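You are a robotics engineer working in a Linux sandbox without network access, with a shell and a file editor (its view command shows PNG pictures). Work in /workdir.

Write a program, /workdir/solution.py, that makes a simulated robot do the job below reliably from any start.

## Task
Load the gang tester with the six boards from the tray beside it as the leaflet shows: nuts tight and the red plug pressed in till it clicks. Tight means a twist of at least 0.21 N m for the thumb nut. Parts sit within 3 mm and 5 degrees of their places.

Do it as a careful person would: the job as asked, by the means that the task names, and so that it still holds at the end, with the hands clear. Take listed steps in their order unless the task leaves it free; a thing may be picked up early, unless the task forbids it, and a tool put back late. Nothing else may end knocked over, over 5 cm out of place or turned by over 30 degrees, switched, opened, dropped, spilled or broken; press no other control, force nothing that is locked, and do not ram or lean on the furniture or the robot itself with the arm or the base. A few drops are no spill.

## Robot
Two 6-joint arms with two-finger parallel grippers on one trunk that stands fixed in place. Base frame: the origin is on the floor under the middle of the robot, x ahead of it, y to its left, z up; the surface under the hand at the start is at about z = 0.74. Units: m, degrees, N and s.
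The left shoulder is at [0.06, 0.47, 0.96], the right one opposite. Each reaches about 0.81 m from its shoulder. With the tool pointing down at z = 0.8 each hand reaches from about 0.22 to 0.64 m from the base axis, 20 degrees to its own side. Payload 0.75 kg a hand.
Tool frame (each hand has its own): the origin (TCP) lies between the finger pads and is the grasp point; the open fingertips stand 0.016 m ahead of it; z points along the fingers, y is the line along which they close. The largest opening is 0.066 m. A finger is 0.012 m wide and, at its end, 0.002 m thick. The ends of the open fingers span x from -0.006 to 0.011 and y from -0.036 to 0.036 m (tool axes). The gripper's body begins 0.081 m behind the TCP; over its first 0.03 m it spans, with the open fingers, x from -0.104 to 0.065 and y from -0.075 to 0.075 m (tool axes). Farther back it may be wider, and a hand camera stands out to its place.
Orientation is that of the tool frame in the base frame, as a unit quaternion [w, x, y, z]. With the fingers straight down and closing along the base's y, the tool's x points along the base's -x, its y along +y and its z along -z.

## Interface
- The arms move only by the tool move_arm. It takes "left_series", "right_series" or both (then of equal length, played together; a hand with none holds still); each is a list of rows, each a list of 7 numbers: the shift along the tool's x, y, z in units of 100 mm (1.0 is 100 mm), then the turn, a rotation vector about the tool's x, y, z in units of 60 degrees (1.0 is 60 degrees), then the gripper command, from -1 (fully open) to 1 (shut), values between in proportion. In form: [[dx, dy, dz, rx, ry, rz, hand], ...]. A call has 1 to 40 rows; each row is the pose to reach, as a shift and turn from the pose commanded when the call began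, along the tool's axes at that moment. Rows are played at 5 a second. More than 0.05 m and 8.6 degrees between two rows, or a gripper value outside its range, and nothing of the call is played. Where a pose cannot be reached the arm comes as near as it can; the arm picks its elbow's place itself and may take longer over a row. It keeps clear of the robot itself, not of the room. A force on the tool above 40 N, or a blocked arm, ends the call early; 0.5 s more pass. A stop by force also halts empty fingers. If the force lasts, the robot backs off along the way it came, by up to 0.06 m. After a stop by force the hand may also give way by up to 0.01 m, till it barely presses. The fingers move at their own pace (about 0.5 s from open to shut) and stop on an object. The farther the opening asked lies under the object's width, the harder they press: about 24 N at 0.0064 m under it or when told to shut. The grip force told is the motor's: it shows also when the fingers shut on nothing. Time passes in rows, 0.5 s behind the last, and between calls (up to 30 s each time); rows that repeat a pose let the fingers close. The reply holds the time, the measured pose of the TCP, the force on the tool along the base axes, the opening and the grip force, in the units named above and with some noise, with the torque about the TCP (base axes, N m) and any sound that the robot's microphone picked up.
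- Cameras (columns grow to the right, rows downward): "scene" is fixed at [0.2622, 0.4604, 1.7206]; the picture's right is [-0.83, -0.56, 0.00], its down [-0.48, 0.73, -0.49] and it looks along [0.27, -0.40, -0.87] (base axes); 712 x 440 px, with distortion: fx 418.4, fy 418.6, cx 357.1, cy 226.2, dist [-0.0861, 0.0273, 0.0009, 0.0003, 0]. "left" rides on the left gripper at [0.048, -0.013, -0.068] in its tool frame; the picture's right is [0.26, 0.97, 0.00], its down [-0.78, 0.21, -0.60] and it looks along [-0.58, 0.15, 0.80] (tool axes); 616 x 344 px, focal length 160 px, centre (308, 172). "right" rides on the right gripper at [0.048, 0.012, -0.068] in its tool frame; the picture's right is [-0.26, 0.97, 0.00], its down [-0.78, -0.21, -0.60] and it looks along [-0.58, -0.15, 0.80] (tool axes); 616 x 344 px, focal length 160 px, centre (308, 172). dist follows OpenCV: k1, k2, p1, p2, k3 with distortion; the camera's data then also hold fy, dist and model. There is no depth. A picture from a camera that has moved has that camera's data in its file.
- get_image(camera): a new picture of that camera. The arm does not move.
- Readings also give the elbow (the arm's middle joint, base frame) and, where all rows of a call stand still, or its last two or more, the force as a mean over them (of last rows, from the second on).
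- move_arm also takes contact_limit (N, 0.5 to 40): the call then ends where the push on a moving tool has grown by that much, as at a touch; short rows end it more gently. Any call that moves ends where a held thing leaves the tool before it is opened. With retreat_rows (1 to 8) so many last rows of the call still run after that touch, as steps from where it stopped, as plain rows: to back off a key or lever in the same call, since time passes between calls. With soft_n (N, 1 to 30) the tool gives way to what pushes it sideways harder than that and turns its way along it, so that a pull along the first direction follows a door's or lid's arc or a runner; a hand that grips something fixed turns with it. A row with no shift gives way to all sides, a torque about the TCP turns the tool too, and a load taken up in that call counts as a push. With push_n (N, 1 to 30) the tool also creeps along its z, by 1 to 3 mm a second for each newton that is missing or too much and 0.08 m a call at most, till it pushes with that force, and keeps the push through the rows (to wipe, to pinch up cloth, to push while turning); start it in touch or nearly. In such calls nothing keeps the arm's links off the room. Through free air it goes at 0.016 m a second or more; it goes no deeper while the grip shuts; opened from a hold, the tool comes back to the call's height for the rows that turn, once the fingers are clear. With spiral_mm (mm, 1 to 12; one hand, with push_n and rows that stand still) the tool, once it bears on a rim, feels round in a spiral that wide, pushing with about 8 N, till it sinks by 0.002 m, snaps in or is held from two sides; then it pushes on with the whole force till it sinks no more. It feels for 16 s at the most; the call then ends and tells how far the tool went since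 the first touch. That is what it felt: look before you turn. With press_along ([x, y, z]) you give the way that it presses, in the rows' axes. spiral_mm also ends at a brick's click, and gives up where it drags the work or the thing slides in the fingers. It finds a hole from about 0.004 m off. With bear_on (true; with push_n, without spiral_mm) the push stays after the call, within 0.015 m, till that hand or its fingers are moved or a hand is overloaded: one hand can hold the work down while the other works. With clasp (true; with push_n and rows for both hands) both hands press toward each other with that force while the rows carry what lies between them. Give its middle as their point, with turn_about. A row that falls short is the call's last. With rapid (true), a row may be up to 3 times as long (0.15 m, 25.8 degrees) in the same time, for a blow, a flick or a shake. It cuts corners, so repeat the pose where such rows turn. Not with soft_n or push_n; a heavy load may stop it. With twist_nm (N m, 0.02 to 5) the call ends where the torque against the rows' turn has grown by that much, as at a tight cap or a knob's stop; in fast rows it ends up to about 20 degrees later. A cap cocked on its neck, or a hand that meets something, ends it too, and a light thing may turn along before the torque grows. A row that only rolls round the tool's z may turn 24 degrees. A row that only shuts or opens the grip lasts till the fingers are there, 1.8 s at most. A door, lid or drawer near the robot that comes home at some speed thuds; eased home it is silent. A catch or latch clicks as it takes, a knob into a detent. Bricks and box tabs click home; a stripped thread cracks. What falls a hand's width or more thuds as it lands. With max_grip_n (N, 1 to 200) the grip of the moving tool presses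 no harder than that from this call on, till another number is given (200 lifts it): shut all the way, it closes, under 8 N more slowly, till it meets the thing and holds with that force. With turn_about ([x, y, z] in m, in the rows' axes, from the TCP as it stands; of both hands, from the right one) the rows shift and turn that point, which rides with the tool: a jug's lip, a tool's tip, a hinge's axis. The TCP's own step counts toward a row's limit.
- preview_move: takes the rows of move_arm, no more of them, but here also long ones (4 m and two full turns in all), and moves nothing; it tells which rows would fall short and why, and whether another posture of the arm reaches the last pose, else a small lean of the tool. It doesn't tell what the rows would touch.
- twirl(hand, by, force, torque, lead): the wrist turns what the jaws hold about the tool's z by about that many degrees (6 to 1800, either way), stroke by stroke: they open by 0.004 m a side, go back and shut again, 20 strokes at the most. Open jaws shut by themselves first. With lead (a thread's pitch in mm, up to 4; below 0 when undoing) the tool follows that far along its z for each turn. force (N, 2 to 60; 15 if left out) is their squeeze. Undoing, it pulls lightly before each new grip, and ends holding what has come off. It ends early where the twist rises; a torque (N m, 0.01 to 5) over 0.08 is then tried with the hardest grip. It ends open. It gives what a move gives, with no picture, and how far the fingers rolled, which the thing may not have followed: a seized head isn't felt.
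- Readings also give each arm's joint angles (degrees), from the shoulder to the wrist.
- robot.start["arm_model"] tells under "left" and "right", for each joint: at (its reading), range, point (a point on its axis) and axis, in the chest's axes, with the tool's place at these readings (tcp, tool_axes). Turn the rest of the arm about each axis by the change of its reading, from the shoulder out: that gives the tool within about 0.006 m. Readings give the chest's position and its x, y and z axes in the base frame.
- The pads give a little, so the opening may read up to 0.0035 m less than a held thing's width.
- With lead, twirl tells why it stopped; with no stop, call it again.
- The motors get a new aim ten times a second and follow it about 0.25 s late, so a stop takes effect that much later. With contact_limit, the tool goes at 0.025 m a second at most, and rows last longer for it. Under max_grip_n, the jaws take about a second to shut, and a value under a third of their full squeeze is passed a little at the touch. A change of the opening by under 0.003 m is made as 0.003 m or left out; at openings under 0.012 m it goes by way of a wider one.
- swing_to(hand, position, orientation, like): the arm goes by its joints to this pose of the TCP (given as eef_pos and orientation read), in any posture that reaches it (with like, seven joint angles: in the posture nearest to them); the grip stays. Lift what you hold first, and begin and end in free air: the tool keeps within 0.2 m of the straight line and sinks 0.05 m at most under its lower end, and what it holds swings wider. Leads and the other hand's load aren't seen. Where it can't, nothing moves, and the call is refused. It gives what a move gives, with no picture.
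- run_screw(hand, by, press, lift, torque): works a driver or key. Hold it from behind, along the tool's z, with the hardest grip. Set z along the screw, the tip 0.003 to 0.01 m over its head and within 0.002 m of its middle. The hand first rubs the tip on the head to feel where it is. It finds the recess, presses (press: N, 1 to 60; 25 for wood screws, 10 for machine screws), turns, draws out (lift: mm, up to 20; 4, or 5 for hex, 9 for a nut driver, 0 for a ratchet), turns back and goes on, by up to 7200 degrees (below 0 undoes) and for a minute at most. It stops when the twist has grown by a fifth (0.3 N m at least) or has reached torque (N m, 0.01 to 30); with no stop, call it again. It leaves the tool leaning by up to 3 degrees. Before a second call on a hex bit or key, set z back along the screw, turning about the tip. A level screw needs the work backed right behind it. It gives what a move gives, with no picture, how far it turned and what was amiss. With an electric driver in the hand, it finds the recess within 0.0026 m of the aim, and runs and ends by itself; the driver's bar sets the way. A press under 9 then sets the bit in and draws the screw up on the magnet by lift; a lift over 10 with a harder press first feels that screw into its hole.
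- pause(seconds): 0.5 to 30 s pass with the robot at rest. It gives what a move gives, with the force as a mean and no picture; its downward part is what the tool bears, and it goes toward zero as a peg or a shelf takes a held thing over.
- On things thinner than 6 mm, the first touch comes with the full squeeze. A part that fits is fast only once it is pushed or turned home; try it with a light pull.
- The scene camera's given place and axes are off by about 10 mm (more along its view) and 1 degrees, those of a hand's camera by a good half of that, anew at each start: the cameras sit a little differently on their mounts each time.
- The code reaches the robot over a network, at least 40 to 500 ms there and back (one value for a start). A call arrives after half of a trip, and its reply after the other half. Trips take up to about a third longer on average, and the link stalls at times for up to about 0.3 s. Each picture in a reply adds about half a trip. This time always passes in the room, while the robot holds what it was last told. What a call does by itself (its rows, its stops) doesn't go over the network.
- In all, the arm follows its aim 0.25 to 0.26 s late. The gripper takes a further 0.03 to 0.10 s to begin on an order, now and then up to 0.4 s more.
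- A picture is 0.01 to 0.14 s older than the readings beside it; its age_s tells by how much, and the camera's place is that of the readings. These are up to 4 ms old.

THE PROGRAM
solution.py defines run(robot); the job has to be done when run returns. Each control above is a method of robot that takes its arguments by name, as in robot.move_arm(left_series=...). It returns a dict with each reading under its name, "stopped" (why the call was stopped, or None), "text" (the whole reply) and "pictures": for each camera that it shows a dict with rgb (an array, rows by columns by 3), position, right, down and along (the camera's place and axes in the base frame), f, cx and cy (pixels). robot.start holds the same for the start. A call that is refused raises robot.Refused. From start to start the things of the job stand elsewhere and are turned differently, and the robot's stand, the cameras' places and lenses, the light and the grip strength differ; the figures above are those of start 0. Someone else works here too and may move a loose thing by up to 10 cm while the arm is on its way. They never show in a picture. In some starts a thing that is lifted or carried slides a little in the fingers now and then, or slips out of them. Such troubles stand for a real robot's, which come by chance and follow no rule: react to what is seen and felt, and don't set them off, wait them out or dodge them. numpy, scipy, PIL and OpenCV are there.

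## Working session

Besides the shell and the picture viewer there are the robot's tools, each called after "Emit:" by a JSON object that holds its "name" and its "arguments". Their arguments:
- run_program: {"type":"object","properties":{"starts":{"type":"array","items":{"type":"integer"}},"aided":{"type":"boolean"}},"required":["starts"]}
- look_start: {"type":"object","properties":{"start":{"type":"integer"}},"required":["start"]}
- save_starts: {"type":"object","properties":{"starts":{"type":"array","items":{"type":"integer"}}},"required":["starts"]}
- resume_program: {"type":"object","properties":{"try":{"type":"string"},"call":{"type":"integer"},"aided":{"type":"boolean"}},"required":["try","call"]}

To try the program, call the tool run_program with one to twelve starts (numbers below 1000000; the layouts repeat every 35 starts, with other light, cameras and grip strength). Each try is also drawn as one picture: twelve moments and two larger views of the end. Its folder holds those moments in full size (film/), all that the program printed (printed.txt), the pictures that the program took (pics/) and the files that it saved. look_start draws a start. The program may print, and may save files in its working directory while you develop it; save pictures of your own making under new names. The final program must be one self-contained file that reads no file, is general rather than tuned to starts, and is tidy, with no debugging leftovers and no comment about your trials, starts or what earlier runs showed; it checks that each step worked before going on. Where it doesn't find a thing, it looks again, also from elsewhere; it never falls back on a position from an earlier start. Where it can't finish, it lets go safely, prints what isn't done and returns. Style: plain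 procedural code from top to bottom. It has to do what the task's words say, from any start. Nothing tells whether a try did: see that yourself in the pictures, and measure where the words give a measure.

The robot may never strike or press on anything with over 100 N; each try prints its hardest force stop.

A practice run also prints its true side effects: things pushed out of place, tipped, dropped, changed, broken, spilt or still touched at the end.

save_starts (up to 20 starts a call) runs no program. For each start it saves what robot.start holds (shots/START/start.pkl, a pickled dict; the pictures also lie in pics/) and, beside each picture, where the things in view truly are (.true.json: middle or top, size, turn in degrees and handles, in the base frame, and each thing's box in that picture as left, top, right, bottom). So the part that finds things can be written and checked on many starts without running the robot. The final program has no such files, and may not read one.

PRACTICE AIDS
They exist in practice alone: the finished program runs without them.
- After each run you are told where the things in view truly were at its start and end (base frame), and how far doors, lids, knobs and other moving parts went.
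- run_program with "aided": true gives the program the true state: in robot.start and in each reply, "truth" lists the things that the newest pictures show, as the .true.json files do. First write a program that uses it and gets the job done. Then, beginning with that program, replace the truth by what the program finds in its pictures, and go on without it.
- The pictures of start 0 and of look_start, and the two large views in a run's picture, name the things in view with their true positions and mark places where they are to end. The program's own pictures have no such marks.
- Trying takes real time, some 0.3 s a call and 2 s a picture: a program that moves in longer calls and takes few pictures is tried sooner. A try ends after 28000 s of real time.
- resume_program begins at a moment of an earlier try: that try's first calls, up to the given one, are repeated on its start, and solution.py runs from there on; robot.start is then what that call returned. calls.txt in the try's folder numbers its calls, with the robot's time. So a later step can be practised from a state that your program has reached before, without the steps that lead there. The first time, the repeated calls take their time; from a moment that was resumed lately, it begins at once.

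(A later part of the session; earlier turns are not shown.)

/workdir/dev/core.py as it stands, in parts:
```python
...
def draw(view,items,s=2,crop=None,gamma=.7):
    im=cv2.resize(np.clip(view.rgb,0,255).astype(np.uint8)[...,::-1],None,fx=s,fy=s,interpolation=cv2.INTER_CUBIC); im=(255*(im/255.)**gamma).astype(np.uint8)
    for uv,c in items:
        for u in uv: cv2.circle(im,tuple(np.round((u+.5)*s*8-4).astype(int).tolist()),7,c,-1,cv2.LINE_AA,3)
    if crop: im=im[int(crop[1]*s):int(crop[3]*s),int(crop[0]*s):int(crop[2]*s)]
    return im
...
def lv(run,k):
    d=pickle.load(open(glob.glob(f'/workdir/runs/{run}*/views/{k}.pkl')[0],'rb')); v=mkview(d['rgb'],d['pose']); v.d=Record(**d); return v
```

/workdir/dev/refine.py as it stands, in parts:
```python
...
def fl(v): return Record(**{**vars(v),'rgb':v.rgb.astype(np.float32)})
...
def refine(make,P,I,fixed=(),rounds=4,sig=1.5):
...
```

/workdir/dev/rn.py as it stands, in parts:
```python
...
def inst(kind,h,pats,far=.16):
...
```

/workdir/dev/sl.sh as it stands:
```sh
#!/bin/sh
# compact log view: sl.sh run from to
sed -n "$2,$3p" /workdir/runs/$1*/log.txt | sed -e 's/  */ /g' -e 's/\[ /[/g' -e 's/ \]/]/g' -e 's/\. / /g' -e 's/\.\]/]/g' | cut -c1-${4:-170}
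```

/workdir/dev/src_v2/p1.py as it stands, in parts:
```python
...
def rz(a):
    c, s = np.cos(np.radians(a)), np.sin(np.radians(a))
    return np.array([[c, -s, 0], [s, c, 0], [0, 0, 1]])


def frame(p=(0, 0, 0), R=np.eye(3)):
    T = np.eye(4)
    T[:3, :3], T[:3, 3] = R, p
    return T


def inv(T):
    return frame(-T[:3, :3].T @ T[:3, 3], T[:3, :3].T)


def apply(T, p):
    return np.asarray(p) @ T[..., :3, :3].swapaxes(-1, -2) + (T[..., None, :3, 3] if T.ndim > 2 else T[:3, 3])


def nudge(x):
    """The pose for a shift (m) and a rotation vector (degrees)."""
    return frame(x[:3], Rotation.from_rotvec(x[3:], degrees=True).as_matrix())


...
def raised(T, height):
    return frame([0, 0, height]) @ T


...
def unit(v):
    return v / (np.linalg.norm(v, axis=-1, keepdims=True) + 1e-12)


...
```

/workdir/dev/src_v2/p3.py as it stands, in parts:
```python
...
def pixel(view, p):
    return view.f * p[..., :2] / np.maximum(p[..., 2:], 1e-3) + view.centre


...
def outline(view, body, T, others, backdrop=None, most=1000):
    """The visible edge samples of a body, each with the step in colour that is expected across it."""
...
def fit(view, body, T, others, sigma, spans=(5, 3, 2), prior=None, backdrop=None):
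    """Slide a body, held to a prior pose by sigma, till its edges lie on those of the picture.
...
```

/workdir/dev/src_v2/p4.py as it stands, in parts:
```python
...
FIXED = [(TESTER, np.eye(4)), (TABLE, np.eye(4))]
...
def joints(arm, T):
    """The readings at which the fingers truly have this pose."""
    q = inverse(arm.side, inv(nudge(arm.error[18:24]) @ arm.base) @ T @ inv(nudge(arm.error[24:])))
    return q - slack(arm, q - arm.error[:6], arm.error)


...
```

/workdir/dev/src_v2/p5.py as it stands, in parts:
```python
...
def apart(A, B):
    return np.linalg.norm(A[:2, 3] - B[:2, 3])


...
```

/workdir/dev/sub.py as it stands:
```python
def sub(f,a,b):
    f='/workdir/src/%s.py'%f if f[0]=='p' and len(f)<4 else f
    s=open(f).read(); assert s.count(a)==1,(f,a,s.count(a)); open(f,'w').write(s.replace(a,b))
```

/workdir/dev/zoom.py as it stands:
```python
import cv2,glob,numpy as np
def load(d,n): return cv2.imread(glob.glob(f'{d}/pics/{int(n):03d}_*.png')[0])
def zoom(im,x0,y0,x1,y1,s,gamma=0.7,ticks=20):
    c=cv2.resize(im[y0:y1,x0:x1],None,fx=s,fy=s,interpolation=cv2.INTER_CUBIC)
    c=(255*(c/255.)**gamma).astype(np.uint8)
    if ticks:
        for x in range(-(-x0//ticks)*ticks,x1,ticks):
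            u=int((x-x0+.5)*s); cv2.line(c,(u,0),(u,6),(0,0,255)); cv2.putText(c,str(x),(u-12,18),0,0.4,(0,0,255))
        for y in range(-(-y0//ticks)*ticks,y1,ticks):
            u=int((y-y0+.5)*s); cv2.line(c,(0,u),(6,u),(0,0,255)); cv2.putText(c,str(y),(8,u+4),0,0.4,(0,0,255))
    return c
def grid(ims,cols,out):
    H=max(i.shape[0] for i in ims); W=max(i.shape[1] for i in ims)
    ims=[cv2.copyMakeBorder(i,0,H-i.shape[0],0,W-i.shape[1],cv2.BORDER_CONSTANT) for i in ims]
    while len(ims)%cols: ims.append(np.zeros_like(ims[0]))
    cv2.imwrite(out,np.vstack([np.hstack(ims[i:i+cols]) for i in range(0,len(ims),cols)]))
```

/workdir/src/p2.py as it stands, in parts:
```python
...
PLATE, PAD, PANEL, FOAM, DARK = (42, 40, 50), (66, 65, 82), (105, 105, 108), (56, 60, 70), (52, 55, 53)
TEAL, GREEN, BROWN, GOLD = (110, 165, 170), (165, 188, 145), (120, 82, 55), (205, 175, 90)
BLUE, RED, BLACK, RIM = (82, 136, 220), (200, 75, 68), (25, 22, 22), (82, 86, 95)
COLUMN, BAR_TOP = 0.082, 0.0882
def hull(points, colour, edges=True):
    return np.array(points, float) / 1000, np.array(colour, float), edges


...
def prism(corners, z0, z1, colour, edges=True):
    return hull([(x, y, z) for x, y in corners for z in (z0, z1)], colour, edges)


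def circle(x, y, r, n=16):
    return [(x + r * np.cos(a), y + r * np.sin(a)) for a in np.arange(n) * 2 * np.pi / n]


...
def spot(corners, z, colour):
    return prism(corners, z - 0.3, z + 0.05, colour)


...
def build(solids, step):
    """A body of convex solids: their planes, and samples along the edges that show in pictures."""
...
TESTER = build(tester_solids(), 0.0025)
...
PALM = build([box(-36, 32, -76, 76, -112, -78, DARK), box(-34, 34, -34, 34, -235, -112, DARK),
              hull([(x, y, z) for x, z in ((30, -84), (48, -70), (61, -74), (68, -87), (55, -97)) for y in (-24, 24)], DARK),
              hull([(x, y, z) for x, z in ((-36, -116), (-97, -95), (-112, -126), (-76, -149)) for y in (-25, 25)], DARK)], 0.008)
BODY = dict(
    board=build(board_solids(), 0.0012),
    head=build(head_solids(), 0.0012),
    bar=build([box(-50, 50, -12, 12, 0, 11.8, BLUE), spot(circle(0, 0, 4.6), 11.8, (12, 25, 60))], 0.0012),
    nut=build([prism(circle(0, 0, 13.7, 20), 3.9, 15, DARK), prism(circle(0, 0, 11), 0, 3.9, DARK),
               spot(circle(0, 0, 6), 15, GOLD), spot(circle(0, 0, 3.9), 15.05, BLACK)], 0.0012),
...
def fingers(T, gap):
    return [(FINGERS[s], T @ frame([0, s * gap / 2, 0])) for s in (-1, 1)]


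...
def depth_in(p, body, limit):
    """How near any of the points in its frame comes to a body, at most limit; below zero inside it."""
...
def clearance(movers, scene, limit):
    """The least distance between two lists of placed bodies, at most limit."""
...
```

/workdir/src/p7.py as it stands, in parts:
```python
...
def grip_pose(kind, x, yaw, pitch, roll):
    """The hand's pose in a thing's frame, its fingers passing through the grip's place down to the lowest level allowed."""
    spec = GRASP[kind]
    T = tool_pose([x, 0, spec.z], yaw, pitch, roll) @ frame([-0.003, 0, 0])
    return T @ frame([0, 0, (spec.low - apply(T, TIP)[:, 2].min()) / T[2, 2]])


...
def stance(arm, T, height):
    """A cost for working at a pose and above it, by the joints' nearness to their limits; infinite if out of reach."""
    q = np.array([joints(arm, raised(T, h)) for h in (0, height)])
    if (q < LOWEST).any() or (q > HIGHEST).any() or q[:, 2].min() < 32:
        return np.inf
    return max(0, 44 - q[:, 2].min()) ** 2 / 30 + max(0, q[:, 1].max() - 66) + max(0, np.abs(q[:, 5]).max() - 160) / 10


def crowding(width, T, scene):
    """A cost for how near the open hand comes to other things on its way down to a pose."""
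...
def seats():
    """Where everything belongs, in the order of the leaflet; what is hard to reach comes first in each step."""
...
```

```bash
cd /workdir; dev/sl.sh 025_start0 441 470 190; echo; n=$(grep -n "PLAN nut" runs/025_start7/log.txt | head -1 | cut -d: -f1); dev/sl.sh 025_start7 $n $((n+52)) 190
```

```text
1014.8 PLAN nut r c1.6 p-30 from [79 -446 4 100] to [0 0 96 -160] call 531 cpu 0.8
1020.4 travel r [77 -438 62] err [-1.2 -0.8 0.7 0.1 -0.1 -0] q [10 58 50 -31 77 -82] cpu 0.1
1020.4 look 163 call 534 False [0 0 0]
1020.4 update board0 head0 bar0 nut3 plug1 new [] gone [] cpu 0.5
1022.3 slide r by [-0.2 -0.5 -23.9] err [-0.8 0.7 -0.3 0.1 -0.1 0.2] F [-0.2 -0.1 3.1]
1022.3 look 164 call 536 False [0 0 0]
1024.1 slide r by [0.6 -0.5 -15.8] err [-0.4 -0.1 1.1 -0.1 0 0.3] F [-10.3 -1.8 2.2]
1025.3 fingers 0 ->27.8 moved [1.3 0.1 0.3] F [-12.1 -1.7 2.4]
1027.2 load v165 - 0.89/128 slip [-0.2 -0.4 -0] off [76.7 -448.4 -61.4 0.1 -0.3 -99.6] up -61.3 Fz -4 TRUE [77.5 -447.2 38] y-96 t0
1032.7 travel r [-8 -2 152] err [-1.7 2.5 -1 0.1 -0.1 0.3] q [45 52 45 -14 59 -151] cpu 0.1
1032.7 load v166 + 0.96/112 slip [-0 -0.1 0] off [-1.8 2.6 35.6 0.1 -0.1 0.3] up 35.6 Fz 0 TRUE [-2.5 2.8 135] y4 t0
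1034.8 slide r by [1.9 -2.6 -19.1] err [-2.1 1.5 0.9 0 -0 0.2] F [0.7 1.2 1.9]
1034.8 load v167 + 0.97/114 slip [0.1 -0 0] off [-2.1 1.5 17.3 0 -0 0.2] up 17.3 Fz 2 TRUE [-2.5 1.8 117] y4 t0
1037.5 load v168 + 0.91/113 slip [0.7 0 0.2] off [-0.6 2.7 9.9 0.4 -0.7 0.4] up 10.1 Fz 10 TRUE [-1.5 2.8 110] y1 t1
1041.1 load v169 + 0.94/118 slip [-0.2 0.1 -0] off [0.2 -0.4 3.1 0 0.2 0.1] up 3.1 Fz 3 TRUE [-0.5 -0.2 103] y0 t0
1045.1 load v170 + 0.94/117 slip [0.1 0 0] off [0.4 -0.3 3 0 -0.4 0] up 3.1 Fz 8 TRUE [-0.5 -0.2 103] y-1 t0
1048.8 load v171 + 0.94/118 slip [0.1 0.1 0] off [0.3 -0.2 3 -0.2 0 0] up 3.0 Fz 10 TRUE [-0.5 -0.2 103] y-1 t0
1052.6 load v172 + 0.95/117 slip [0 0.1 0] off [0.2 -0.3 3.1 0 -0.2 -0.3] up 3.1 Fz 8 TRUE [-0.5 -0.2 103] y-1 t0
1056.7 load v173 + 0.94/117 slip [0.1 0.1 0] off [0.2 -0.3 2.9 0.2 -0.3 0.3] up 3.0 Fz 10 TRUE [-0.5 -0.2 103] y-1 t0
1060.8 load v174 + 0.96/117 slip [0.1 0.1 0] off [0.3 -0.3 2.8 0.1 -0.3 0.2] up 2.8 Fz 9 TRUE [-0.5 -0.2 103] y-1 t0
1064.1 TEXT move_arm | right joints allow a turn about the tool's z of: [320.0, -20.0] stopped in row 3 (right hand): the held thing left the tool; the commanded pose is now the measured one
1064.9 TROUBLE <run_path>.Trouble: stopped in row 3 (right hand): the held thing left the tool; the commanded pose is now the measured one
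1066.7 fingers 66 ->65.9 moved [-0 0.5 -0.7] F [5.9 5.8 1.2]
1067.7 look 175 call 565 True [-0.2 0 0]
1067.7 update board0 head0 bar0 nut2 plug1 new [] gone [] cpu 0.9
1067.7 PLAN nut r c1.8 p-30 from [19 -469 3 60] to [0 0 96 -160] call 565 cpu 0.7
1075.8 travel r [23 -461 61] err [0.9 0.3 0.5 0 0.2 0.1] q [6 61 43 -23 96 -53] cpu 0.2
1075.8 look 176 call 568 False [0 0 0]
1075.8 update board0 head0 bar0 nut2 plug1 new [] gone [] cpu 0.3
1077.6 slide r by [-2.9 -0.5 -22.8] err [-0.8 0.2 1.3 0.1 0.2 0.2] F [0.5 -0.4 2.4]

1103.2 PLAN nut r c1.8 p27 flip from [14 -403 3 24] to [0 0 96 60] call 560 cpu 0.8
1116.6 travel r [7 -406 61] err [-0.3 0.6 0.3 -0 0 0.5] q [-1 31 103 29 24 131] cpu 0.2
1116.6 look 172 call 564 True [0.2 -2 1]
1116.6 update board0 head0 bar0 nut3 plug1 new [] gone [] cpu 0.4
1118.5 slide r by [3 -2.7 -22.5] err [-0.9 0.7 -0.7 -0.1 0.1 -0.1] F [-6 0 3.3]
1118.5 look 173 call 566 False [0 0 0]
1120.4 slide r by [0.8 -1 -14.2] err [-0.2 -0.5 0.5 -0 0 0.1] F [-4.6 -0.1 3.4]
1121.7 fingers 0 ->26.8 moved [0.4 -0.7 -0.6] F [-3.8 0.3 2.2]
1123.6 load v174 - 0.91/131 slip [0.4 -0.4 0.1] off [19.5 -408.1 -58.9 0 -0.2 -35.7] up -58.8 Fz -5 TRUE [17.5 -405.2 38] y-89 t0
1129.0 travel r [-5 -7 150] err [-2.6 0.7 1.1 -0 0.1 0.2] q [39 51 45 12 59 154] cpu 0.1
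1129.0 load v175 + 0.93/104 slip [0 -0.2 -0] off [-3.9 1.6 37.1 -0.2 -0 0.5] up 37.2 Fz -2 TRUE [-5.5 1.8 136] y-53 t0
1130.8 slide r by [3.9 -1.7 -20.7] err [-1 -0.4 1.3 -0.2 0 0.2] F [-2 -1.3 2.4]
1130.8 load v176 + 0.99/105 slip [-0 -0.2 -0] off [-1.2 -0.4 17.3 -0.2 -0 0.1] up 17.3 Fz 2 TRUE [-2.5 -0.2 116] y-53 t0
1133.3 load v177 + 0.97/115 slip [0.1 -0.1 -0] off [0.8 -0.1 4.1 0 -0.3 0] up 4.1 Fz 6 TRUE [-0.5 -0.2 103] y-53 t0
1137.0 load v178 + 0.98/114 slip [-0 -0.1 -0] off [0.7 0 3.9 0.1 -0.2 -0.1] up 4.0 Fz -0 TRUE [-0.5 -0.2 103] y-53 t0
1140.6 load v179 + 0.96/114 slip [-0 -0 -0] off [0.7 0 3.8 0.2 -0.3 0] up 3.8 Fz 5 TRUE [-0.5 -0.2 103] y-53 t0
1144.4 load v180 + 0.97/115 slip [-0 -0.1 -0] off [0.7 0 3.6 0.3 -0.2 -0.5] up 3.7 Fz 4 TRUE [-0.5 -0.2 103] y-54 t0
1148.3 load v181 + 0.94/116 slip [-0 -0.1 -0] off [0.5 0 3.4 0.3 -0.2 -0] up 3.5 Fz 3 TRUE [-0.5 -0.2 103] y-53 t0
1152.4 load v182 + 0.94/115 slip [0 0 -0] off [0.6 0.1 3.4 0.2 -0.6 -0.3] up 3.5 Fz 3 TRUE [-0.5 -0.2 103] y-53 t0
1156.3 load v183 + 0.95/115 slip [-0 -0 -0] off [0.5 0 3.3 0.1 -0.4 -0.1] up 3.4 Fz 5 TRUE [-0.5 -0.2 103] y-53 t0
1159.0 travel r [-5 -7 151] err [-1.2 -0.3 -10.2 -0.7 0.7 -0] q [38 53 43 12 61 154] cpu 0.0
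1159.0 load v184 + 0.96/114 slip [2 -0.5 0.4] off [0 1 26.2 -1.1 0.9 -0] up 26.5 Fz -3 TRUE [-1.5 0.8 124] y-53 t0
1160.6 slide r by [-0.3 -1.4 -9.9] err [-0.1 1.5 -0.5 -0.2 -0.1 0] F [13.3 10.6 -1.4]
1160.6 load v185 + 0.98/113 slip [0 -0.3 -0.1] off [-0.3 1.3 15.2 -0.2 -0.1 0] up 15.2 Fz -1 TRUE [-1.5 1.8 113] y-53 t1
1163.3 load v186 + 0.97/111 slip [0 -0.3 -0] off [0.7 2.6 11.5 0.7 -0.6 0] up 11.7 Fz 12 TRUE [-0.5 2.8 110] y-53 t2
1167.0 load v187 + 0.98/114 slip [-0 -0.3 -0.1] off [-0.6 0.5 11.1 0.2 -0.3 0] up 11.2 Fz 3 TRUE [-1.5 0.8 110] y-53 t1
1170.7 load v188 + 0.99/120 slip [0.4 -0.3 0.1] off [0.2 -0.4 4.4 -0.2 0.3 -0] up 4.5 Fz -1 TRUE [-0.5 -0.2 103] y-53 t0
1174.8 load v189 + 0.95/118 slip [-0 -0.1 -0] off [0.9 0.2 4.2 0.4 -0.5 -0.1] up 4.3 Fz 4 TRUE [-0.5 -0.2 103] y-53 t0
1178.6 load v190 + 0.96/121 slip [0 -0 -0] off [0.5 -0.4 4.1 0.2 -0.4 0] up 4.2 Fz 4 TRUE [-0.5 -0.2 103] y-53 t0
1182.7 load v191 + 0.96/119 slip [-0 -0 -0] off [0.9 -0 4 0.2 -0.4 -0.1] up 4.1 Fz 4 TRUE [-0.5 -0.2 103] y-53 t0
1186.8 load v192 + 0.96/121 slip [0 0.1 -0] off [0.5 -0.5 4.1 0.3 -0.6 -0.1] up 4.3 Fz 4 TRUE [-0.5 -0.2 103] y-53 t0
1189.6 travel r [-6 -9 153] err [-1.6 0.2 -5.5 -0.1 0.5 -0] q [38 51 45 13 60 154] cpu 0.0
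1189.6 load v193 + 0.99/117 slip [0.1 -0 -0] off [-1.8 0.1 30.8 -0.2 0.5 -0] up 30.9 Fz -1 TRUE [-3.5 -0.2 130] y-53 t1
1191.7 slide r by [1.7 -0.2 -14.4] err [-1.4 -0 -2 -0.2 0.1 -0] F [3.4 2.5 1.7]
1191.7 load v194 + 1.00/117 slip [-0.1 -0 -0] off [-1.3 -0.3 14.6 -0.2 0 -0] up 14.7 Fz 2 TRUE [-2.5 -0.2 114] y-53 t1
1194.4 load v195 + 0.97/120 slip [0.1 -0 0] off [0.6 -0.2 4 -0 -0.2 -0] up 4.0 Fz 6 TRUE [-0.5 -0.2 103] y-53 t0
1198.1 load v196 + 0.97/119 slip [-0 -0 -0] off [0.6 -0.2 3.8 0.2 -0.1 0.1] up 3.9 Fz 3 TRUE [-0.5 -0.2 103] y-53 t0
1201.8 load v197 + 0.97/119 slip [0 -0 -0] off [0.5 -0 3.8 0.1 -0.4 -0.1] up 3.9 Fz 1 TRUE [-0.5 -0.2 103] y-53 t0
1205.7 load v198 + 0.98/120 slip [-0 -0 -0] off [0.6 -0.1 3.6 0.1 -0.1 0.1] up 3.7 Fz 4 TRUE [-0.5 -0.2 103] y-53 t0
1209.9 load v199 + 0.99/119 slip [0 0 -0] off [0.6 -0.1 3.6 0 -0.3 -0.4] up 3.7 Fz 4 TRUE [-0.5 -0.2 103] y-53 t0
1214.2 load v200 + 0.95/119 slip [-0 0 -0] off [0.7 -0.2 3.5 0.2 -0.4 -0.3] up 3.6 Fz 3 TRUE [-0.5 -0.2 103] y-53 t0
1218.5 load v201 + 0.97/120 slip [0 0.1 -0] off [0.6 0 3.5 0.3 -0.6 -0.3] up 3.7 Fz 3 TRUE [-0.5 -0.2 103] y-53 t0
1218.5 TROUBLE <run_path>.Trouble: a nut does not go in
1225.3 travel r [-210 19 57] err [-1.1 -1.2 0.2 -0.1 0.2 -0.1] q [52 38 90 31 35 119] cpu 0.2
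1225.3 load v202 - 0.93/140 slip [0.8 0 0.2] off [-211 29.6 -58.9 -0.2 0.2 29.9] up -58.8 Fz 3 TRUE [-211.5 28.8 40] y-23 t0
1227.2 slide r by [1 0.3 -20.2] err [-1.9 -0.5 0 -0.2 0.3 0.2] F [0.2 0.7 3.1]
1227.2 load v203 - 0.99/139 slip [-0 0.1 -0] off [-211.9 29.4 -78.9 -0.1 0.3 30.2] up -78.9 Fz 3 TRUE [-212.5 28.8 19] y-23 t0
1229.3 slide r by [1.8 0.5 -19.6] err [1.5 4.1 7.5 0.7 -0.3 -0] F [-6 -7.3 10.9]
1231.6 fingers 39 ->38.7 moved [-0.5 0.2 0.1] F [-1.5 -1.7 -1]
1233.3 look 204 call 638 False [0 0 0]
1233.3 RELEASED nut 0.91/152 [-207.6 34.3 -89.3 0.3 -2.4 30.7] up -88.7 TRUE [-209.5 33.8 7] y-23 t0
1233.3 PLAN nut r c1.4 p-27 from [-208 34 6 -109] to [0 0 96 -120] call 638 cpu 1.0
1237.0 travel r [-210 27 64] err [-0.1 -0.1 -0.1 0 -0.1 -0] q [56 36 92 15 27 153] cpu 0.0
```

```bash
cd /workdir; cat > dev/t52.py <<'E'
from core import *
for st in ('025_start5',):
  A,things,_=pickle.load(open(f'/workdir/runs/{st}/state_3.pkl','rb')); arms=[Record(**a) for a in A]
  print(arms[1].error[:6].round(1),(inv(nudge(arms[1].error[18:24])@arms[1].base)[:3,3]*1e3).round())
  S=seats()
  for k,ai in ((3,1),):
   sc=FIXED+[(BODY['board'],S[j][1]) for j in range(0)]
   D=S[k][1]; arm=arms[ai]
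   for x in (-0.004,-0.009,-0.014):
    for roll,ps in ((0,(51,54,57,60)),(180,(45,48))):
     for p in ps:
        G=grip_pose('board',x,0,p if roll==0 else p,roll); T=D@G
        q=joints(arm,T); q2=joints(arm,raised(T,.013))
        c=crowding(.056,T,sc); s=stance(arm,T,.013)
        P=apply(T,PALM.skin); d=[depth_in(p[None],TESTER,.03) for p in P]; i=np.argmin(d)
        print(x,roll,p,q.round(0),'fing %.1f palm %.1f'%(1e3*clearance(fingers(T,.066),sc,.02),1e3*clearance([(PALM,T)],sc,.02)), 'stance %.1f crowd %.1f'%(s,c),(PALM.skin[i]*1e3).round(),(P[i]*1e3).round(), 'table %.1f'%crowding(.056,frame([-.21,.03,.004],rz(90))@G,FIXED))
E
python dev/t52.py; python - <<'E'
import json,glob
for f in glob.glob('/workdir/shots/0/pics/*.true.json')[:1]:
    print([t for t in json.load(open(f))['things'] if 'nut' in t['name']])
E
grep -A14 "PLAN board r c[0-9][0-9]\|PLAN board r c[6-9]" runs/025_start0/log.txt | sed -e 's/  */ /g' | cut -c1-170
```

```text
[-0.2  0.5  0.6  1.  -4.7 -1.6] [569. -26. 738.]
-0.004 0 51 [ 48.  73.  29. -51.  55.  72.] fing 4.6 palm 14.2 stance inf crowd 0.8 [ 61. -24. -74.] [-46. -24.  70.] table 1.6
-0.004 0 54 [ 49.  71.  33. -57.  52.  79.] fing 4.1 palm 8.8 stance inf crowd 1.0 [ 61. -24. -74.] [-47. -24.  64.] table 1.6
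-0.004 0 57 [ 49.  70.  37. -63.  51.  85.] fing 3.4 palm 5.6 stance inf crowd 1.3 [ 58. -24. -73.] [-46. -24.  61.] table 1.6
-0.004 0 60 [ 50.  70.  40. -70.  50.  91.] fing 2.5 palm 1.5 stance inf crowd inf [ 61. -20. -74.] [-49. -20.  53.] table inf
-0.004 180 45 [  47.   78.   14.  -39.   62. -120.] fing 6.2 palm 8.4 stance inf crowd 0.9 [-97. -25. -95.] [-88.  25.  65.] table 1.1
-0.004 180 48 [  48.   73.   26.  -46.   56. -113.] fing 5.6 palm 2.4 stance inf crowd inf [-97. -25. -95.] [-89.  25.  58.] table 1.5
-0.009 0 51 [ 49.  71.  32. -52.  54.  74.] fing 2.9 palm 14.2 stance inf crowd 1.3 [ 61. -24. -74.] [-51. -24.  70.] table 1.6
-0.009 0 54 [ 49.  70.  36. -58.  52.  81.] fing 2.2 palm 10.8 stance inf crowd 1.4 [ 68.  24. -87.] [-67.  24.  66.] table 1.6
-0.009 0 57 [ 50.  69.  40. -65.  50.  87.] fing 1.6 palm 6.8 stance 3.6 crowd 1.6 [ 61. -24. -74.] [-53. -24.  59.] table 1.6
-0.009 0 60 [ 50.  69.  42. -71.  50.  93.] fing 0.9 palm 1.5 stance 2.8 crowd inf [ 61. -20. -74.] [-54. -20.  53.] table inf
-0.009 180 45 [  47.   74.   23.  -41.   59. -117.] fing 4.7 palm 8.3 stance inf crowd 0.9 [-97. -25. -95.] [-93.  25.  65.] table 1.1
-0.009 180 48 [  48.   71.   30.  -47.   55. -110.] fing 4.3 palm 2.4 stance inf crowd inf [-97. -25. -95.] [-94.  25.  58.] table 1.5
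-0.014 0 51 [ 49.  69.  36. -53.  53.  76.] fing 0.6 palm 16.3 stance inf crowd 1.9 [ 58. -24. -73.] [-54. -24.  71.] table 1.6
-0.014 0 54 [ 49.  68.  39. -59.  51.  82.] fing 0.1 palm 10.3 stance 3.1 crowd inf [ 66.  24. -84.] [-68.  24.  66.] table 1.6
-0.014 0 57 [ 50.  68.  42. -66.  50.  89.] fing -0.3 palm 4.7 stance 2.0 crowd inf [ 68.  24. -87.] [-73.  24.  60.] table 1.6
-0.014 0 60 [ 50.  68.  44. -72.  50.  95.] fing -0.4 palm 1.5 stance 1.6 crowd inf [ 61. -20. -74.] [-59. -20.  53.] table inf
-0.014 180 45 [  48.   71.   28.  -42.   57. -114.] fing 3.3 palm 8.4 stance inf crowd 1.2 [-97. -25. -95.] [-98.  25.  65.] table 1.1
-0.014 180 48 [  48.   69.   34.  -48.   54. -108.] fing 2.9 palm 2.4 stance inf crowd inf [-97. -25. -95.] [-99.  25.  58.] table 1.5
[{'name': 'thumb nut', 'centre': [0.636, -0.476, 0.747], 'size': [0.03, 0.03, 0.015], 'yaw': -94.0, 'tilt': 0, 'foot_top_z': [0.74, 0.755], 'box': [409, 101, 419, 110]}]
 304.4 PLAN board r c14.2 p51 from [-211. 30. 3. 89.] to [66. 0. 56. 0.] call 147 cpu 0.3
 315.8 travel l [-196. 432. 260.] err [ 1.6 -0.9 -0.1 -0.2 -0. 0.2] q [ 16. -17. 121. -4. 62. -152.] cpu 0.2
 321.3 travel r [-212. 8. 58.] err [-1.1 0.4 1.8 -0.1 -0.1 0.2] q [ 45. 37. 105. 99. 35. -132.] cpu 0.1
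 321.3 look 40 call 153 False [0. 0. 0.]
 321.3 update board3 head6 bar3 nut3 plug1 new [] gone [] cpu 2.0
 326.7 slide r by [ 2.9 -1.7 -26. ] err [-1.2 0.5 1.6 0.1 -0. 0.2] F [-1. -2.8 4.1]
 326.7 look 41 call 155 False [0. 0. 0.]
 330.2 slide r by [ 1. -0.1 -18.9] err [ 1. 1.4 2.8 0.2 -0.1 0.3] F [-4.1 -5.8 7.6]
 331.4 fingers 0 ->55.0 moved [ 1.7 0.3 -0.3] F [-3.1 -2. 4.5]
 333.2 load v42 - 0.78/411 slip [0.4 0.2 0.2] off [-274.2 27.5 -22.7 -0.2 -0.5 89.5] up -22.5 Fz -6 TRUE [-209.5 27.8 34. ] y0 t0
 342.3 travel r [ 46. -0. 103.] err [-1.6 -1.3 0.1 -0.2 0.1 -0.1] q [ 48. 65. 38. -50. 53. 72.] cpu 0.7
 342.3 load v43 + 0.81/192 slip [-0. -0.1 0.3] off [-1.3 -0.3 33.2 -0.2 0.1 0.2] up 33.4 Fz 3 TRUE [64.5 -0.2 91. ] y-90 t0
 344.9 slide r by [ 1.3 0.3 -20.3] err [ 0.2 0.3 5.1 0.5 -0.5 -0.1] F [-0.9 0. 2.5]
 344.9 load v44 + 0.83/212 slip [-0.3 -0. -0.2] off [-0.1 0.6 18. 0.5 -0.7 0. ] up 18.8 Fz 2 TRUE [65.5 0.8 76. ] y-90 t1
 347.3 load v45 - 0.81/212 slip [ 2. -0.2 0.1] off [ 1.4 1. -0.7 0.1 0.2 -0.2] up -0.5 Fz 8 TRUE [65.5 0.8 57. ] y-90 t0
```

```bash
cd /workdir; python - <<'E'
import sys; sys.path.insert(0,'dev')
from sub import sub
sub('p7',"range(-54, 55, 3)","range(-57, 58, 3)")
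sub('p6',"np.array([100, 69, 165","np.array([100, 71, 165")
sub('p7',"q[:, 2].min() < 32","q[:, 2].min() < 29")
sub('p7',"""    nests = [frame([0, COLUMN * k, 0], rz(a)) for k, a in ((1, 0), (0, 180), (1, 180), (0, 0), (-1, 0), (-1, 180))]
    columns = (0, COLUMN, -COLUMN)
""","""    columns = (0, COLUMN, -COLUMN)
    nests = [frame([0, y, 0], rz(a)) for y, a in product(columns, (0, 180))]
""")
sub('p7',"[('head', nests[k] @ frame([0.033, 0, 0.0577])) for k in (3, 1, 0, 2, 4, 5)]","[('head', nest @ frame([0.033, 0, 0.0577])) for nest in nests]")
E
cat > dev/t53.py <<'E'
from core import *
ims=[]
for run,k in (('025_start0',164),('025_start0',167),('025_start0',169),('025_start7',173),('025_start7',176),('025_start7',204)):
    v=lv(run,k); d=v.d
    P=d.T@d.held if d.load else min((p for kk,s,p in d.things if kk=='nut'),key=lambda p:apart(p,d.T))
    c=pixel(v,apply(inv(v.pose),P[:3,3]+[0,0,.012])); x,y=c.astype(int)
    ims.append(draw(v,[],4,(x-45,y-45,x+45,y+45),.5))
cv2.imwrite('v/n.png',np.vstack([np.hstack(ims[:3]),np.hstack(ims[3:])]))
E
python dev/t53.py; cat dev/rn.py | head -40
```

```text
from refine import *
def inst(kind,h,pats,far=.16):
    I=[]
    for f in [f for r in pats for f in sorted(glob.glob(f'/workdir/runs/{r}/views/*.pkl'))]:
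        d=Record(**pickle.load(open(f,'rb'))); v=mkview(d.rgb,d.pose); v.rgb=d.rgb; th=[Record(kind=a,state=b,pose=c) for a,b,c in d.things]
        hand=fingers(d.T,d.gap)
        if d.load==kind:
            tr=[x for x in d.truth if kind in x['name'] and np.linalg.norm(np.array(x['centre'])-O-d.T[:3,3])<.03]
            if tr:
                P=frame(np.array(tr[0]['centre'])-O-[0,0,h/2],(d.T@d.held)[:3,:3] if kind!='nut' else np.eye(3)); I.append(Record(v=v,P=P,P0=P,sit=0,sc=FIXED+hand+placed(th),f=f,sigma=[.0012]*3+[1,1,.1 if kind=='nut' else 2],least=50,held=1))
            continue
        if d.load: hand=hand+[(BODY[d.load],d.T@d.held)]
        for t in th:
            if t.kind==kind and t.state=='loose' and t.pose[2,3]<.01 and np.linalg.norm(t.pose[:3,3]-d.pose[:3,3])<far:
                P=level(t.pose); P[2,3]=0; I.append(Record(v=v,P=P,P0=P,sit=0,sc=FIXED+hand+placed(th,t),f=f,sigma=[.01,.01,.002,.5,.5,.1 if kind=='nut' else 10],least=50,held=0))
    return I
if __name__=='__main__':
    I=inst('nut',.015,['019*','018*','017*']); print(len(I),sum(i.held for i in I))
    def make(p):
        g=Record(**p); return [prism(circle(0,0,g.R,20),g.z0,g.z1,DARK),prism(circle(0,0,g.r),0,g.z0,DARK),spot(circle(0,0,g.gold),g.z1,GOLD),spot(circle(0,0,g.hole),g.z1+.05,BLACK)]
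    P=refine(make,dict(R=14.5,z0=4.5,z1=15,r=10,gold=6,hole=3.9),I,fixed=('z1',),rounds=6)
    b=build(make(P),.0012)
    for i in I:
        if i.held:
            f=fit(fl(i.v),b,i.P0,i.sc,[.004]*3+[1,1,.1]); print(i.f[-7:],'%.2f/%d'%(f.share,f.count),(f.pose-i.P0)[:3,3]*1e3)
    E=np.array([np.r_[fit(fl(i.v),b,i.P,i.sc,[.01]*3+[.5,.5,.1]).pose[2,3]*1e3] for i in I if not i.held]); print(np.percentile(E,[10,25,50,75,90]))
```

View /workdir/v/n.png

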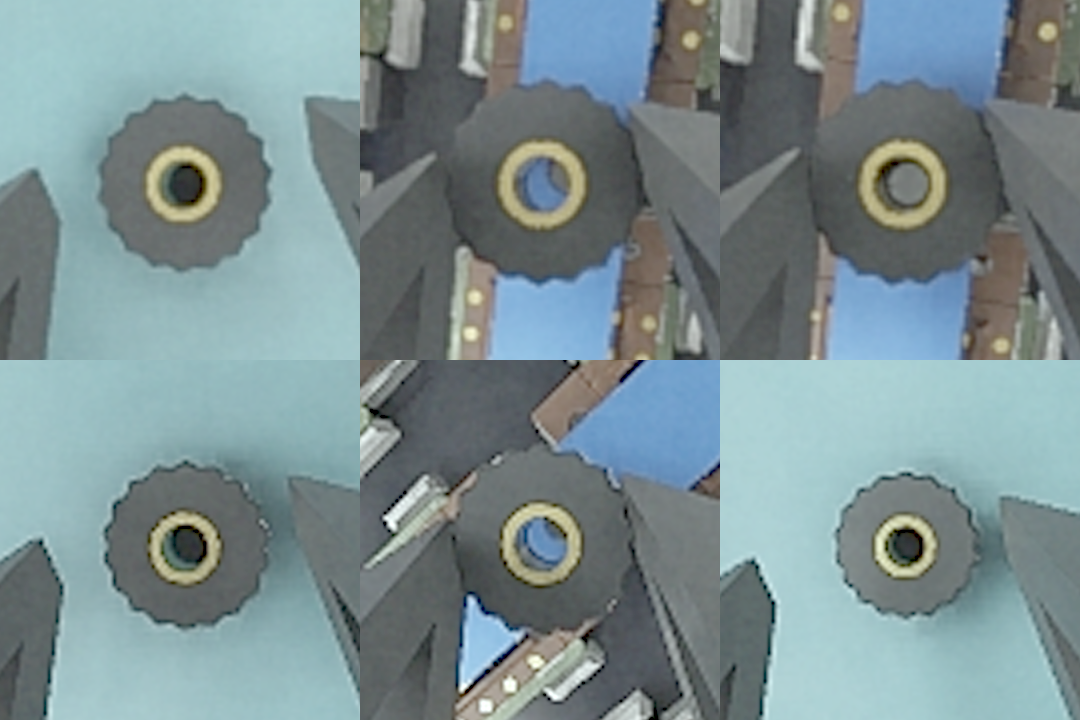

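```bash
cd /workdir; cat > dev/rn2.py <<'E'
from rn import *
for pat in (['019*','020*'],['025_start0'],['025_start7']):
    I=inst('nut',.015,pat); I=[i for i in I if i.held][::2][:16]+[i for i in I if not i.held][::2][:16]
    for R,gold,hole in ((13.7,6,3.9),(14.2,6,3.9),(14.2,6.2,4.0),(14.4,6.3,4.1)):
        b=build([prism(circle(0,0,R,20),3.9,15,DARK),prism(circle(0,0,11),0,3.9,DARK),spot(circle(0,0,gold),15,GOLD),spot(circle(0,0,hole),15.05,BLACK)],.0012)
        o=[]
        for h in (1,0):
            F=[(fit(fl(i.v),b,i.P0,i.sc,[.01]*3+[.5,.5,.1],(4,3,2,2)),i) for i in I if i.held==h]
            if F: o.append('%s n%d share %.2f dz %s'%('held' if h else 'table',len(F),np.mean([f.share for f,i in F]),np.percentile([(f.pose-i.P0)[2,3]*1e3 for f,i in F],[10,50,90]).round(1)))
        print(pat[0],R,gold,hole,*o)
E
cd dev; python rn2.py 2>&1 | tail -20
```

```text
019* 13.7 6 3.9 held n10 share 0.94 dz [-0.3 -0.1  0.2] table n4 share 0.25 dz [0.  0.6 2.4]
019* 14.2 6 3.9 held n10 share 0.91 dz [-1.4 -0.8 -0.5] table n4 share 0.27 dz [0.  0.1 0.6]
019* 14.2 6.2 4.0 held n10 share 0.90 dz [-1.6 -1.3 -0.7] table n4 share 0.26 dz [-0.   0.   0.6]
019* 14.4 6.3 4.1 held n10 share 0.88 dz [-2.7 -2.  -1.3] table n4 share 0.26 dz [-0.7 -0.2  0. ]
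025_start0 13.7 6 3.9 held n8 share 0.76 dz [-6.   3.1  7.7] table n16 share 0.85 dz [3.  4.8 5.3]
025_start0 14.2 6 3.9 held n8 share 0.77 dz [-3.8  1.1  7.2] table n16 share 0.87 dz [0.1 2.  2.4]
025_start0 14.2 6.2 4.0 held n8 share 0.77 dz [-4.5  0.1  7.6] table n16 share 0.85 dz [-0.2  1.2  1.4]
025_start0 14.4 6.3 4.1 held n8 share 0.75 dz [-1.8 -1.3  7.8] table n16 share 0.85 dz [-1.8 -0.6 -0.2]
025_start7 13.7 6 3.9 held n16 share 0.94 dz [2.8 3.2 4. ] table n15 share 0.75 dz [0.  5.7 6.6]
025_start7 14.2 6 3.9 held n16 share 0.96 dz [0.4 0.8 1.4] table n15 share 0.76 dz [0.  2.2 3.4]
025_start7 14.2 6.2 4.0 held n16 share 0.94 dz [-0.5 -0.1  0.7] table n15 share 0.76 dz [0.  1.6 2.7]
025_start7 14.4 6.3 4.1 held n16 share 0.94 dz [-1.9 -1.5 -0.7] table n15 share 0.76 dz [-0.4  0.   1.4]
```

```bash
cd /workdir; python - <<'E'
import json,glob,pickle
from collections import Counter
for n in range(25):
    S={}
    for f in glob.glob(f'shots/{n}/pics/*.true.json'):
        for t in json.load(open(f))['things']: S.setdefault(t['name'][-5:],set()).add(tuple(round(x*1e3) for x in t['size']))
    d=pickle.load(open(f'shots/{n}/start.pkl','rb'))
    print(n,{k:sorted(v) for k,v in S.items()},[round(d['pictures'][c]['f'],1) for c in ('left','right')])
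E
```

```text
0 {'board': [(56, 84, 10)], ' head': [(44, 50, 23)], 'p bar': [(24, 100, 12)], 'b nut': [(30, 30, 15)]} [159.5, 159.5]
1 {'board': [(56, 84, 10)], ' head': [(44, 50, 23)], 'p bar': [(24, 100, 12)], 'b nut': [(30, 30, 15)]} [159.5, 159.5]
2 {'board': [(56, 84, 10)], ' head': [(44, 50, 23)], 'p bar': [(24, 100, 12)], 'b nut': [(30, 30, 15)]} [159.5, 159.5]
3 {'board': [(56, 84, 10)], ' head': [(44, 50, 23)], 'p bar': [(24, 100, 12)], 'b nut': [(30, 30, 15)]} [159.5, 159.5]
4 {'board': [(56, 84, 10)], ' head': [(44, 50, 23)], 'p bar': [(24, 100, 12)], 'b nut': [(30, 30, 15)]} [159.5, 159.5]
5 {'board': [(56, 84, 10)], ' head': [(44, 50, 23)], 'p bar': [(24, 100, 12)], 'b nut': [(30, 30, 15)]} [159.5, 159.5]
6 {'board': [(56, 84, 10)], ' head': [(44, 50, 23)], 'p bar': [(24, 100, 12)], 'b nut': [(30, 30, 15)]} [159.5, 159.5]
7 {'board': [(56, 84, 10)], ' head': [(44, 50, 23)], 'p bar': [(24, 100, 12)], 'b nut': [(30, 30, 15)]} [159.5, 159.5]
8 {'board': [(56, 84, 10)], ' head': [(44, 50, 23)], 'p bar': [(24, 100, 12)], 'b nut': [(30, 30, 15)]} [159.5, 159.5]
9 {'board': [(56, 84, 10)], ' head': [(44, 50, 23)], 'p bar': [(24, 100, 12)], 'b nut': [(30, 30, 15)]} [159.5, 159.5]
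10 {'board': [(56, 84, 10)], ' head': [(44, 50, 23)], 'p bar': [(24, 100, 12)], 'b nut': [(30, 30, 15)]} [159.5, 159.5]
11 {'board': [(56, 84, 10)], ' head': [(44, 50, 23)], 'p bar': [(24, 100, 12)], 'b nut': [(30, 30, 15)]} [159.5, 159.5]
12 {'board': [(56, 84, 10)], ' head': [(44, 50, 23)], 'p bar': [(24, 100, 12)], 'b nut': [(30, 30, 15)]} [159.5, 159.5]
13 {'board': [(56, 84, 10)], ' head': [(44, 50, 23)], 'p bar': [(24, 100, 12)], 'b nut': [(30, 30, 15)]} [159.5, 159.5]
14 {'board': [(56, 84, 10)], ' head': [(44, 50, 23)], 'p bar': [(24, 100, 12)], 'b nut': [(30, 30, 15)]} [159.5, 159.5]
15 {'board': [(56, 84, 10)], ' head': [(44, 50, 23)], 'p bar': [(24, 100, 12)], 'b nut': [(30, 30, 15)]} [159.5, 159.5]
16 {'board': [(56, 84, 10)], ' head': [(44, 50, 23)], 'p bar': [(24, 100, 12)], 'b nut': [(30, 30, 15)]} [159.5, 159.5]
17 {'board': [(56, 84, 10)], ' head': [(44, 50, 23)], 'p bar': [(24, 100, 12)], 'b nut': [(30, 30, 15)]} [159.5, 159.5]
18 {'board': [(56, 84, 10)], ' head': [(44, 50, 23)], 'p bar': [(24, 100, 12)], 'b nut': [(30, 30, 15)]} [159.5, 159.5]
19 {'board': [(56, 84, 10)], ' head': [(44, 50, 23)], 'p bar': [(24, 100, 12)], 'b nut': [(30, 30, 15)]} [159.5, 159.5]
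20 {'board': [(56, 84, 10)], ' head': [(44, 50, 23)], 'p bar': [(24, 100, 12)], 'b nut': [(30, 30, 15)]} [159.5, 159.5]
21 {'board': [(56, 84, 10)], ' head': [(44, 50, 23)], 'p bar': [(24, 100, 12)], 'b nut': [(30, 30, 15)]} [159.5, 159.5]
22 {'board': [(56, 84, 10)], ' head': [(44, 50, 23)], 'p bar': [(24, 100, 12)], 'b nut': [(30, 30, 15)]} [159.5, 159.5]
23 {'board': [(56, 84, 10)], ' head': [(44, 50, 23)], 'p bar': [(24, 100, 12)], 'b nut': [(30, 30, 15)]} [159.5, 159.5]
24 {'board': [(56, 84, 10)], ' head': [(44, 50, 23)], 'p bar': [(24, 100, 12)], 'b nut': [(30, 30, 15)]} [159.5, 159.5]
```

```bash
cd /workdir; cat dev/refine.py; cat > dev/rn2.py <<'E'
from rn import *
sets={}
for pat in (['019*','020*','021*'],['025_start0'],['025_start7']):
    I=inst('nut',.015,pat); sets[pat[0]]=[i for i in I if i.held]
def view_angle(i): return np.degrees(np.arccos(unit(i.v.pose[:3,3]-i.P0[:3,3])[2]))
for k,I in sets.items(): print(k,[(int(view_angle(i)),int(1e3*np.linalg.norm(i.v.pose[:3,3]-i.P0[:3,3]))) for i in I][:14])
ims=[]
for i in sets['019*'][:12:4]:
    v=fl(i.v); c=pixel(v,apply(inv(v.pose),i.P0[:3,3]+[0,0,.012])); x,y=c.astype(int)
    ims.append(draw(v,[(outline(v,BODY['nut'],i.P0,i.sc).uv,(0,0,255))],4,(x-45,y-45,x+45,y+45),.5))
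for i in sets['025_start7'][:12:4]:
    v=fl(i.v); c=pixel(v,apply(inv(v.pose),i.P0[:3,3]+[0,0,.012])); x,y=c.astype(int)
    ims.append(draw(v,[(outline(v,BODY['nut'],i.P0,i.sc).uv,(0,0,255))],4,(x-45,y-45,x+45,y+45),.5))
cv2.imwrite('../v/n.png',np.vstack([np.hstack(ims[:3]),np.hstack(ims[3:])]))
E
cd dev; python rn2.py
```

```text
from core import *
from scipy.spatial import cKDTree
import sys
O=np.array([.5585,-.0298,.74])
def instances(kind,runs,zs,far=.17,every=1):
    out=[]; SE=[S for k,S in seats() if k==kind]
    for f in [f for r in runs for f in sorted(glob.glob(f'/workdir/runs/{r}/views/*.pkl'))][::every]:
        d=Record(**pickle.load(open(f,'rb'))); v=mkview(d.rgb,d.pose); v.rgb=d.rgb; th=[Record(kind=a,state=b,pose=c) for a,b,c in d.things if c is not None]
        hand=fingers(d.T,d.gap)+([(BODY[d.load],d.T@d.held)] if d.load else [])
        for t in th:
            if t.kind!=kind or np.linalg.norm(t.pose[:3,3]-d.pose[:3,3])>far: continue
            tr=[x for x in d.truth or [] if kind in x['name'] and np.linalg.norm((np.array(x['centre'])-O-t.pose[:3,3])[:2])<.008]
            if not tr or tr[0]['tilt']>0 or round(tr[0]['centre'][2],3) not in zs: continue
            S=min(SE,key=lambda S:apart(S,t.pose)); sit=apart(S,t.pose)<.01
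            P=level(t.pose)
            if sit: P=S if kind in('board','head') else frame(S[:3,3],P[:3,:3])
            out.append(Record(v=v,P=P,P0=P,sit=sit,sc=FIXED+hand+placed(th,t),f=f))
    return out
def fl(v): return Record(**{**vars(v),'rgb':v.rgb.astype(np.float32)})
def evaluate(body,I,kind):
    E=[]
    for i in I:
        if i.sit:
            f=fit(fl(i.v),body,i.P0,i.sc,[.01]*3+[5]*3)
            if f.count>250*(kind in('board','head')): c=body.corners*[1,1,0]; E.append(np.r_[between(i.P0,f.pose)*[1e3,1e3,1e3,1,1,1],1e3*(apply(f.pose,c)-apply(i.P0,c))[:,2].max(),f.share,f.count])
    E=np.array(E); print(len(E),'mean',E.mean(0),'\n   std',E.std(0),'up pct',np.percentile(E[:,6],[1,10,50,90,99])); return E
def refine(make,P,I,fixed=(),rounds=4,sig=1.5):
    keys=[k for k in P if k not in fixed]; P0=dict(P)
    for it in range(rounds):
        body=build(make(P),.0012); D=[]
        for k in keys:
            b=build(make({**P,k:P[k]+.02}),.0012); tree=cKDTree(np.c_[b.point,b.solid,b.n1*1e-3+b.n2*1e-3]); dist,j=tree.query(np.c_[body.point,body.solid,body.n1*1e-3+body.n2*1e-3])
            D.append((b.point[j]-body.point)/.02)
        D=np.array(D); D-=(D*body.tangent).sum(2,keepdims=True)*body.tangent; D[np.linalg.norm(D,axis=2)>.004]=0; tree=cKDTree(body.point)
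        A=np.eye(len(keys))/sig**2; g=np.array([P[k]-P0[k] for k in keys])/sig**2; tot=[]
        for i in I:
            v=fl(i.v); sigma=np.array(getattr(i,"sigma",None) or ([.002,.002,.00005,.03,.03,2] if i.sit else [.01,.01,.0005,.08,.08,10]))
            f=fit(v,body,i.P,i.sc,sigma,(3,2),i.P0); i.P=f.pose
            if f.count<getattr(i,"least",150) or f.share<.6: continue
            e=outline(v,body,i.P,i.sc); target,clear=measure(v,e,2); C=inv(v.pose)@i.P; p=apply(C,e.point); miss=((pixel(v,p)-target)*e.normal).sum(1)
            pull=np.c_[e.normal,-(e.normal*p[:,:2]).sum(1)/p[:,2]]*v.f/p[:,2:]@C[:3,:3]; J=np.c_[pull,np.radians(np.cross(e.point,pull))]
            K=np.einsum('knc,nc->nk',D[:,tree.query(e.point)[1]],pull); w=clear/(1+(miss/1.2)**2)**2
            JJ=np.linalg.inv(J.T@(J*w[:,None])+np.diag(1/sigma**2)); JK=J.T@(K*w[:,None]); gj=J.T@(w*miss)+between(i.P0,i.P)/sigma**2
            A+=(K.T@(K*w[:,None])-JK.T@JJ@JK)*.05; g+=(K.T@(w*miss)-JK.T@JJ@gj)*.05; tot.append((np.sqrt((w*miss**2).sum()/w.sum()),f.share))
        st=-np.linalg.solve(A,g)*1.2; P={**P,**{k:P[k]+s for k,s in zip(keys,st)}}; print(it,len(tot),np.mean(tot,0),np.abs(st).max())
    print({k:round(float(x),1) for k,x in P.items()}); return P
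def rounded(x,y,a,b,r):
    return [(x+s*(a-r+r*np.cos(u)),y+t*(b-r+r*np.sin(u))) for u in np.linspace(0,np.pi/2,5) for s in(-1,1) for t in(-1,1)]
019* [(50, 100), (50, 100), (50, 100), (53, 100), (52, 99), (53, 100), (53, 100), (52, 100), (50, 100), (50, 101), (58, 100), (58, 100), (58, 100), (56, 101)]
025_start0 [(6, 106), (6, 106), (6, 106), (6, 105), (6, 105), (5, 105), (5, 105), (6, 105), (6, 105), (6, 105), (5, 118), (4, 118), (4, 119), (4, 119)]
025_start7 [(9, 114), (8, 112), (8, 112), (8, 112), (8, 112), (8, 112), (8, 112), (8, 111), (8, 111), (8, 111), (9, 114), (8, 114), (7, 113), (8, 113)]
```

View /workdir/v/n.png

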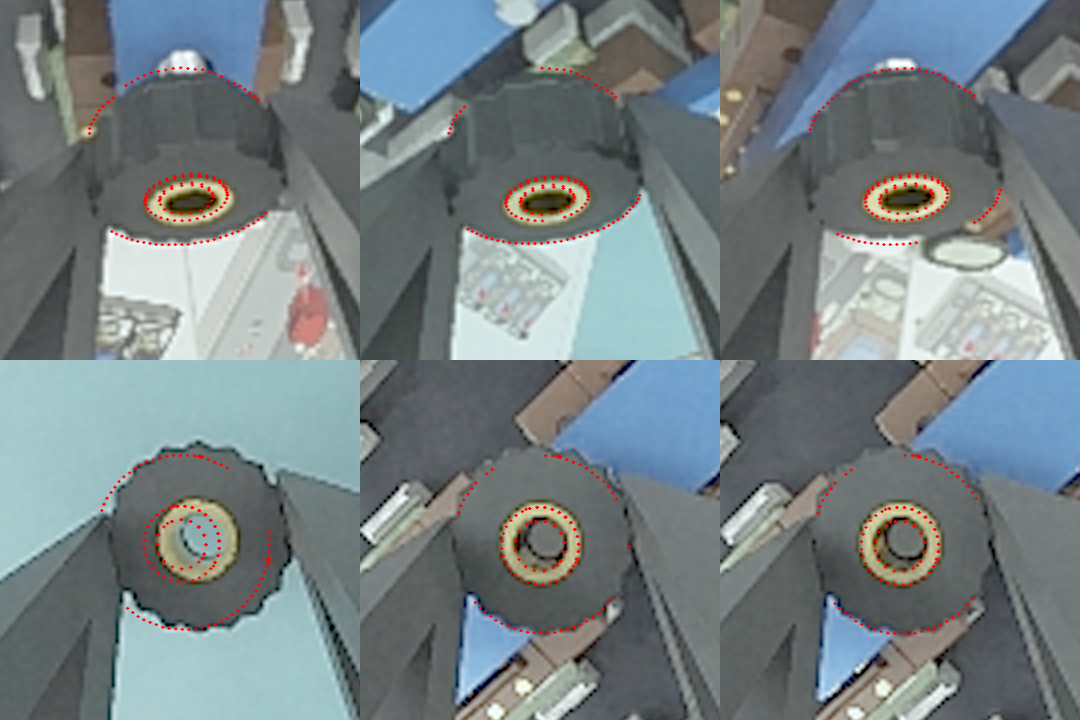

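```bash
cd /workdir; cat > dev/rn2.py <<'E'
from rn import *
A=[i for i in inst('nut',.015,['019*','020*','021*']) if i.held]
B=[i for i in inst('nut',.015,['025_start0','025_start7']) if i.held and apart(i.P0,np.eye(4))<.02][::3]
# gauge views: nut on stud, open fingers
print(len(A),len(B))
def make(p):
    g=Record(**p); return [hull([(x,y,g.z1) for x,y in circle(0,0,g.Rt,20)]+[(x,y,g.z0) for x,y in circle(0,0,g.Rb,20)],DARK),prism(circle(0,0,g.r),0,g.z0,DARK),spot(circle(0,0,g.gold),g.z1,GOLD),spot(circle(0,0,g.hole),g.z1+.05,BLACK)]
for i in A+B: i.sigma=[.001,.001,.0007,.7,.7,.1]
P=refine(make,dict(Rt=14.3,Rb=14,z0=4.5,z1=15,r=10,gold=6.2,hole=4),A+B,fixed=('z1',),rounds=7)
b=build(make(P),.0012)
for I in (A,B):
    F=[(fit(fl(i.v),b,i.P0,i.sc,[.01]*3+[.5,.5,.1],(4,3,2,2)),i) for i in I]
    print('share %.2f'%np.mean([f.share for f,i in F]),np.percentile([(f.pose-i.P0)[:3,3]*1e3 for f,i in F],[10,50,90],axis=0).T.round(1).tolist())
E
cd dev; python rn2.py
```

```text
30 18
0 45 [0.4 0.9] 1.1715902278523456
1 45 [0.3  0.94] 0.048316917093552444
2 45 [0.3  0.94] 0.012921482973135064
3 45 [0.3  0.94] 0.007837734810885722
4 45 [0.3  0.94] 0.006047061098225493
5 45 [0.3  0.94] 0.00854797650413479
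6 45 [0.3  0.94] 0.0023458577133126973
{'Rt': 14.0, 'Rb': 13.9, 'z0': 4.0, 'z1': 15.0, 'r': 11.2, 'gold': 6.0, 'hole': 4.0}
share 0.94 [[0.6, 1.0, 1.6], [-0.3, 0.4, 0.7], [-0.7, -0.5, 0.0]]
share 0.91 [[0.2, 0.7, 0.9], [-0.2, 0.1, 0.6], [0.8, 1.7, 6.3]]
```

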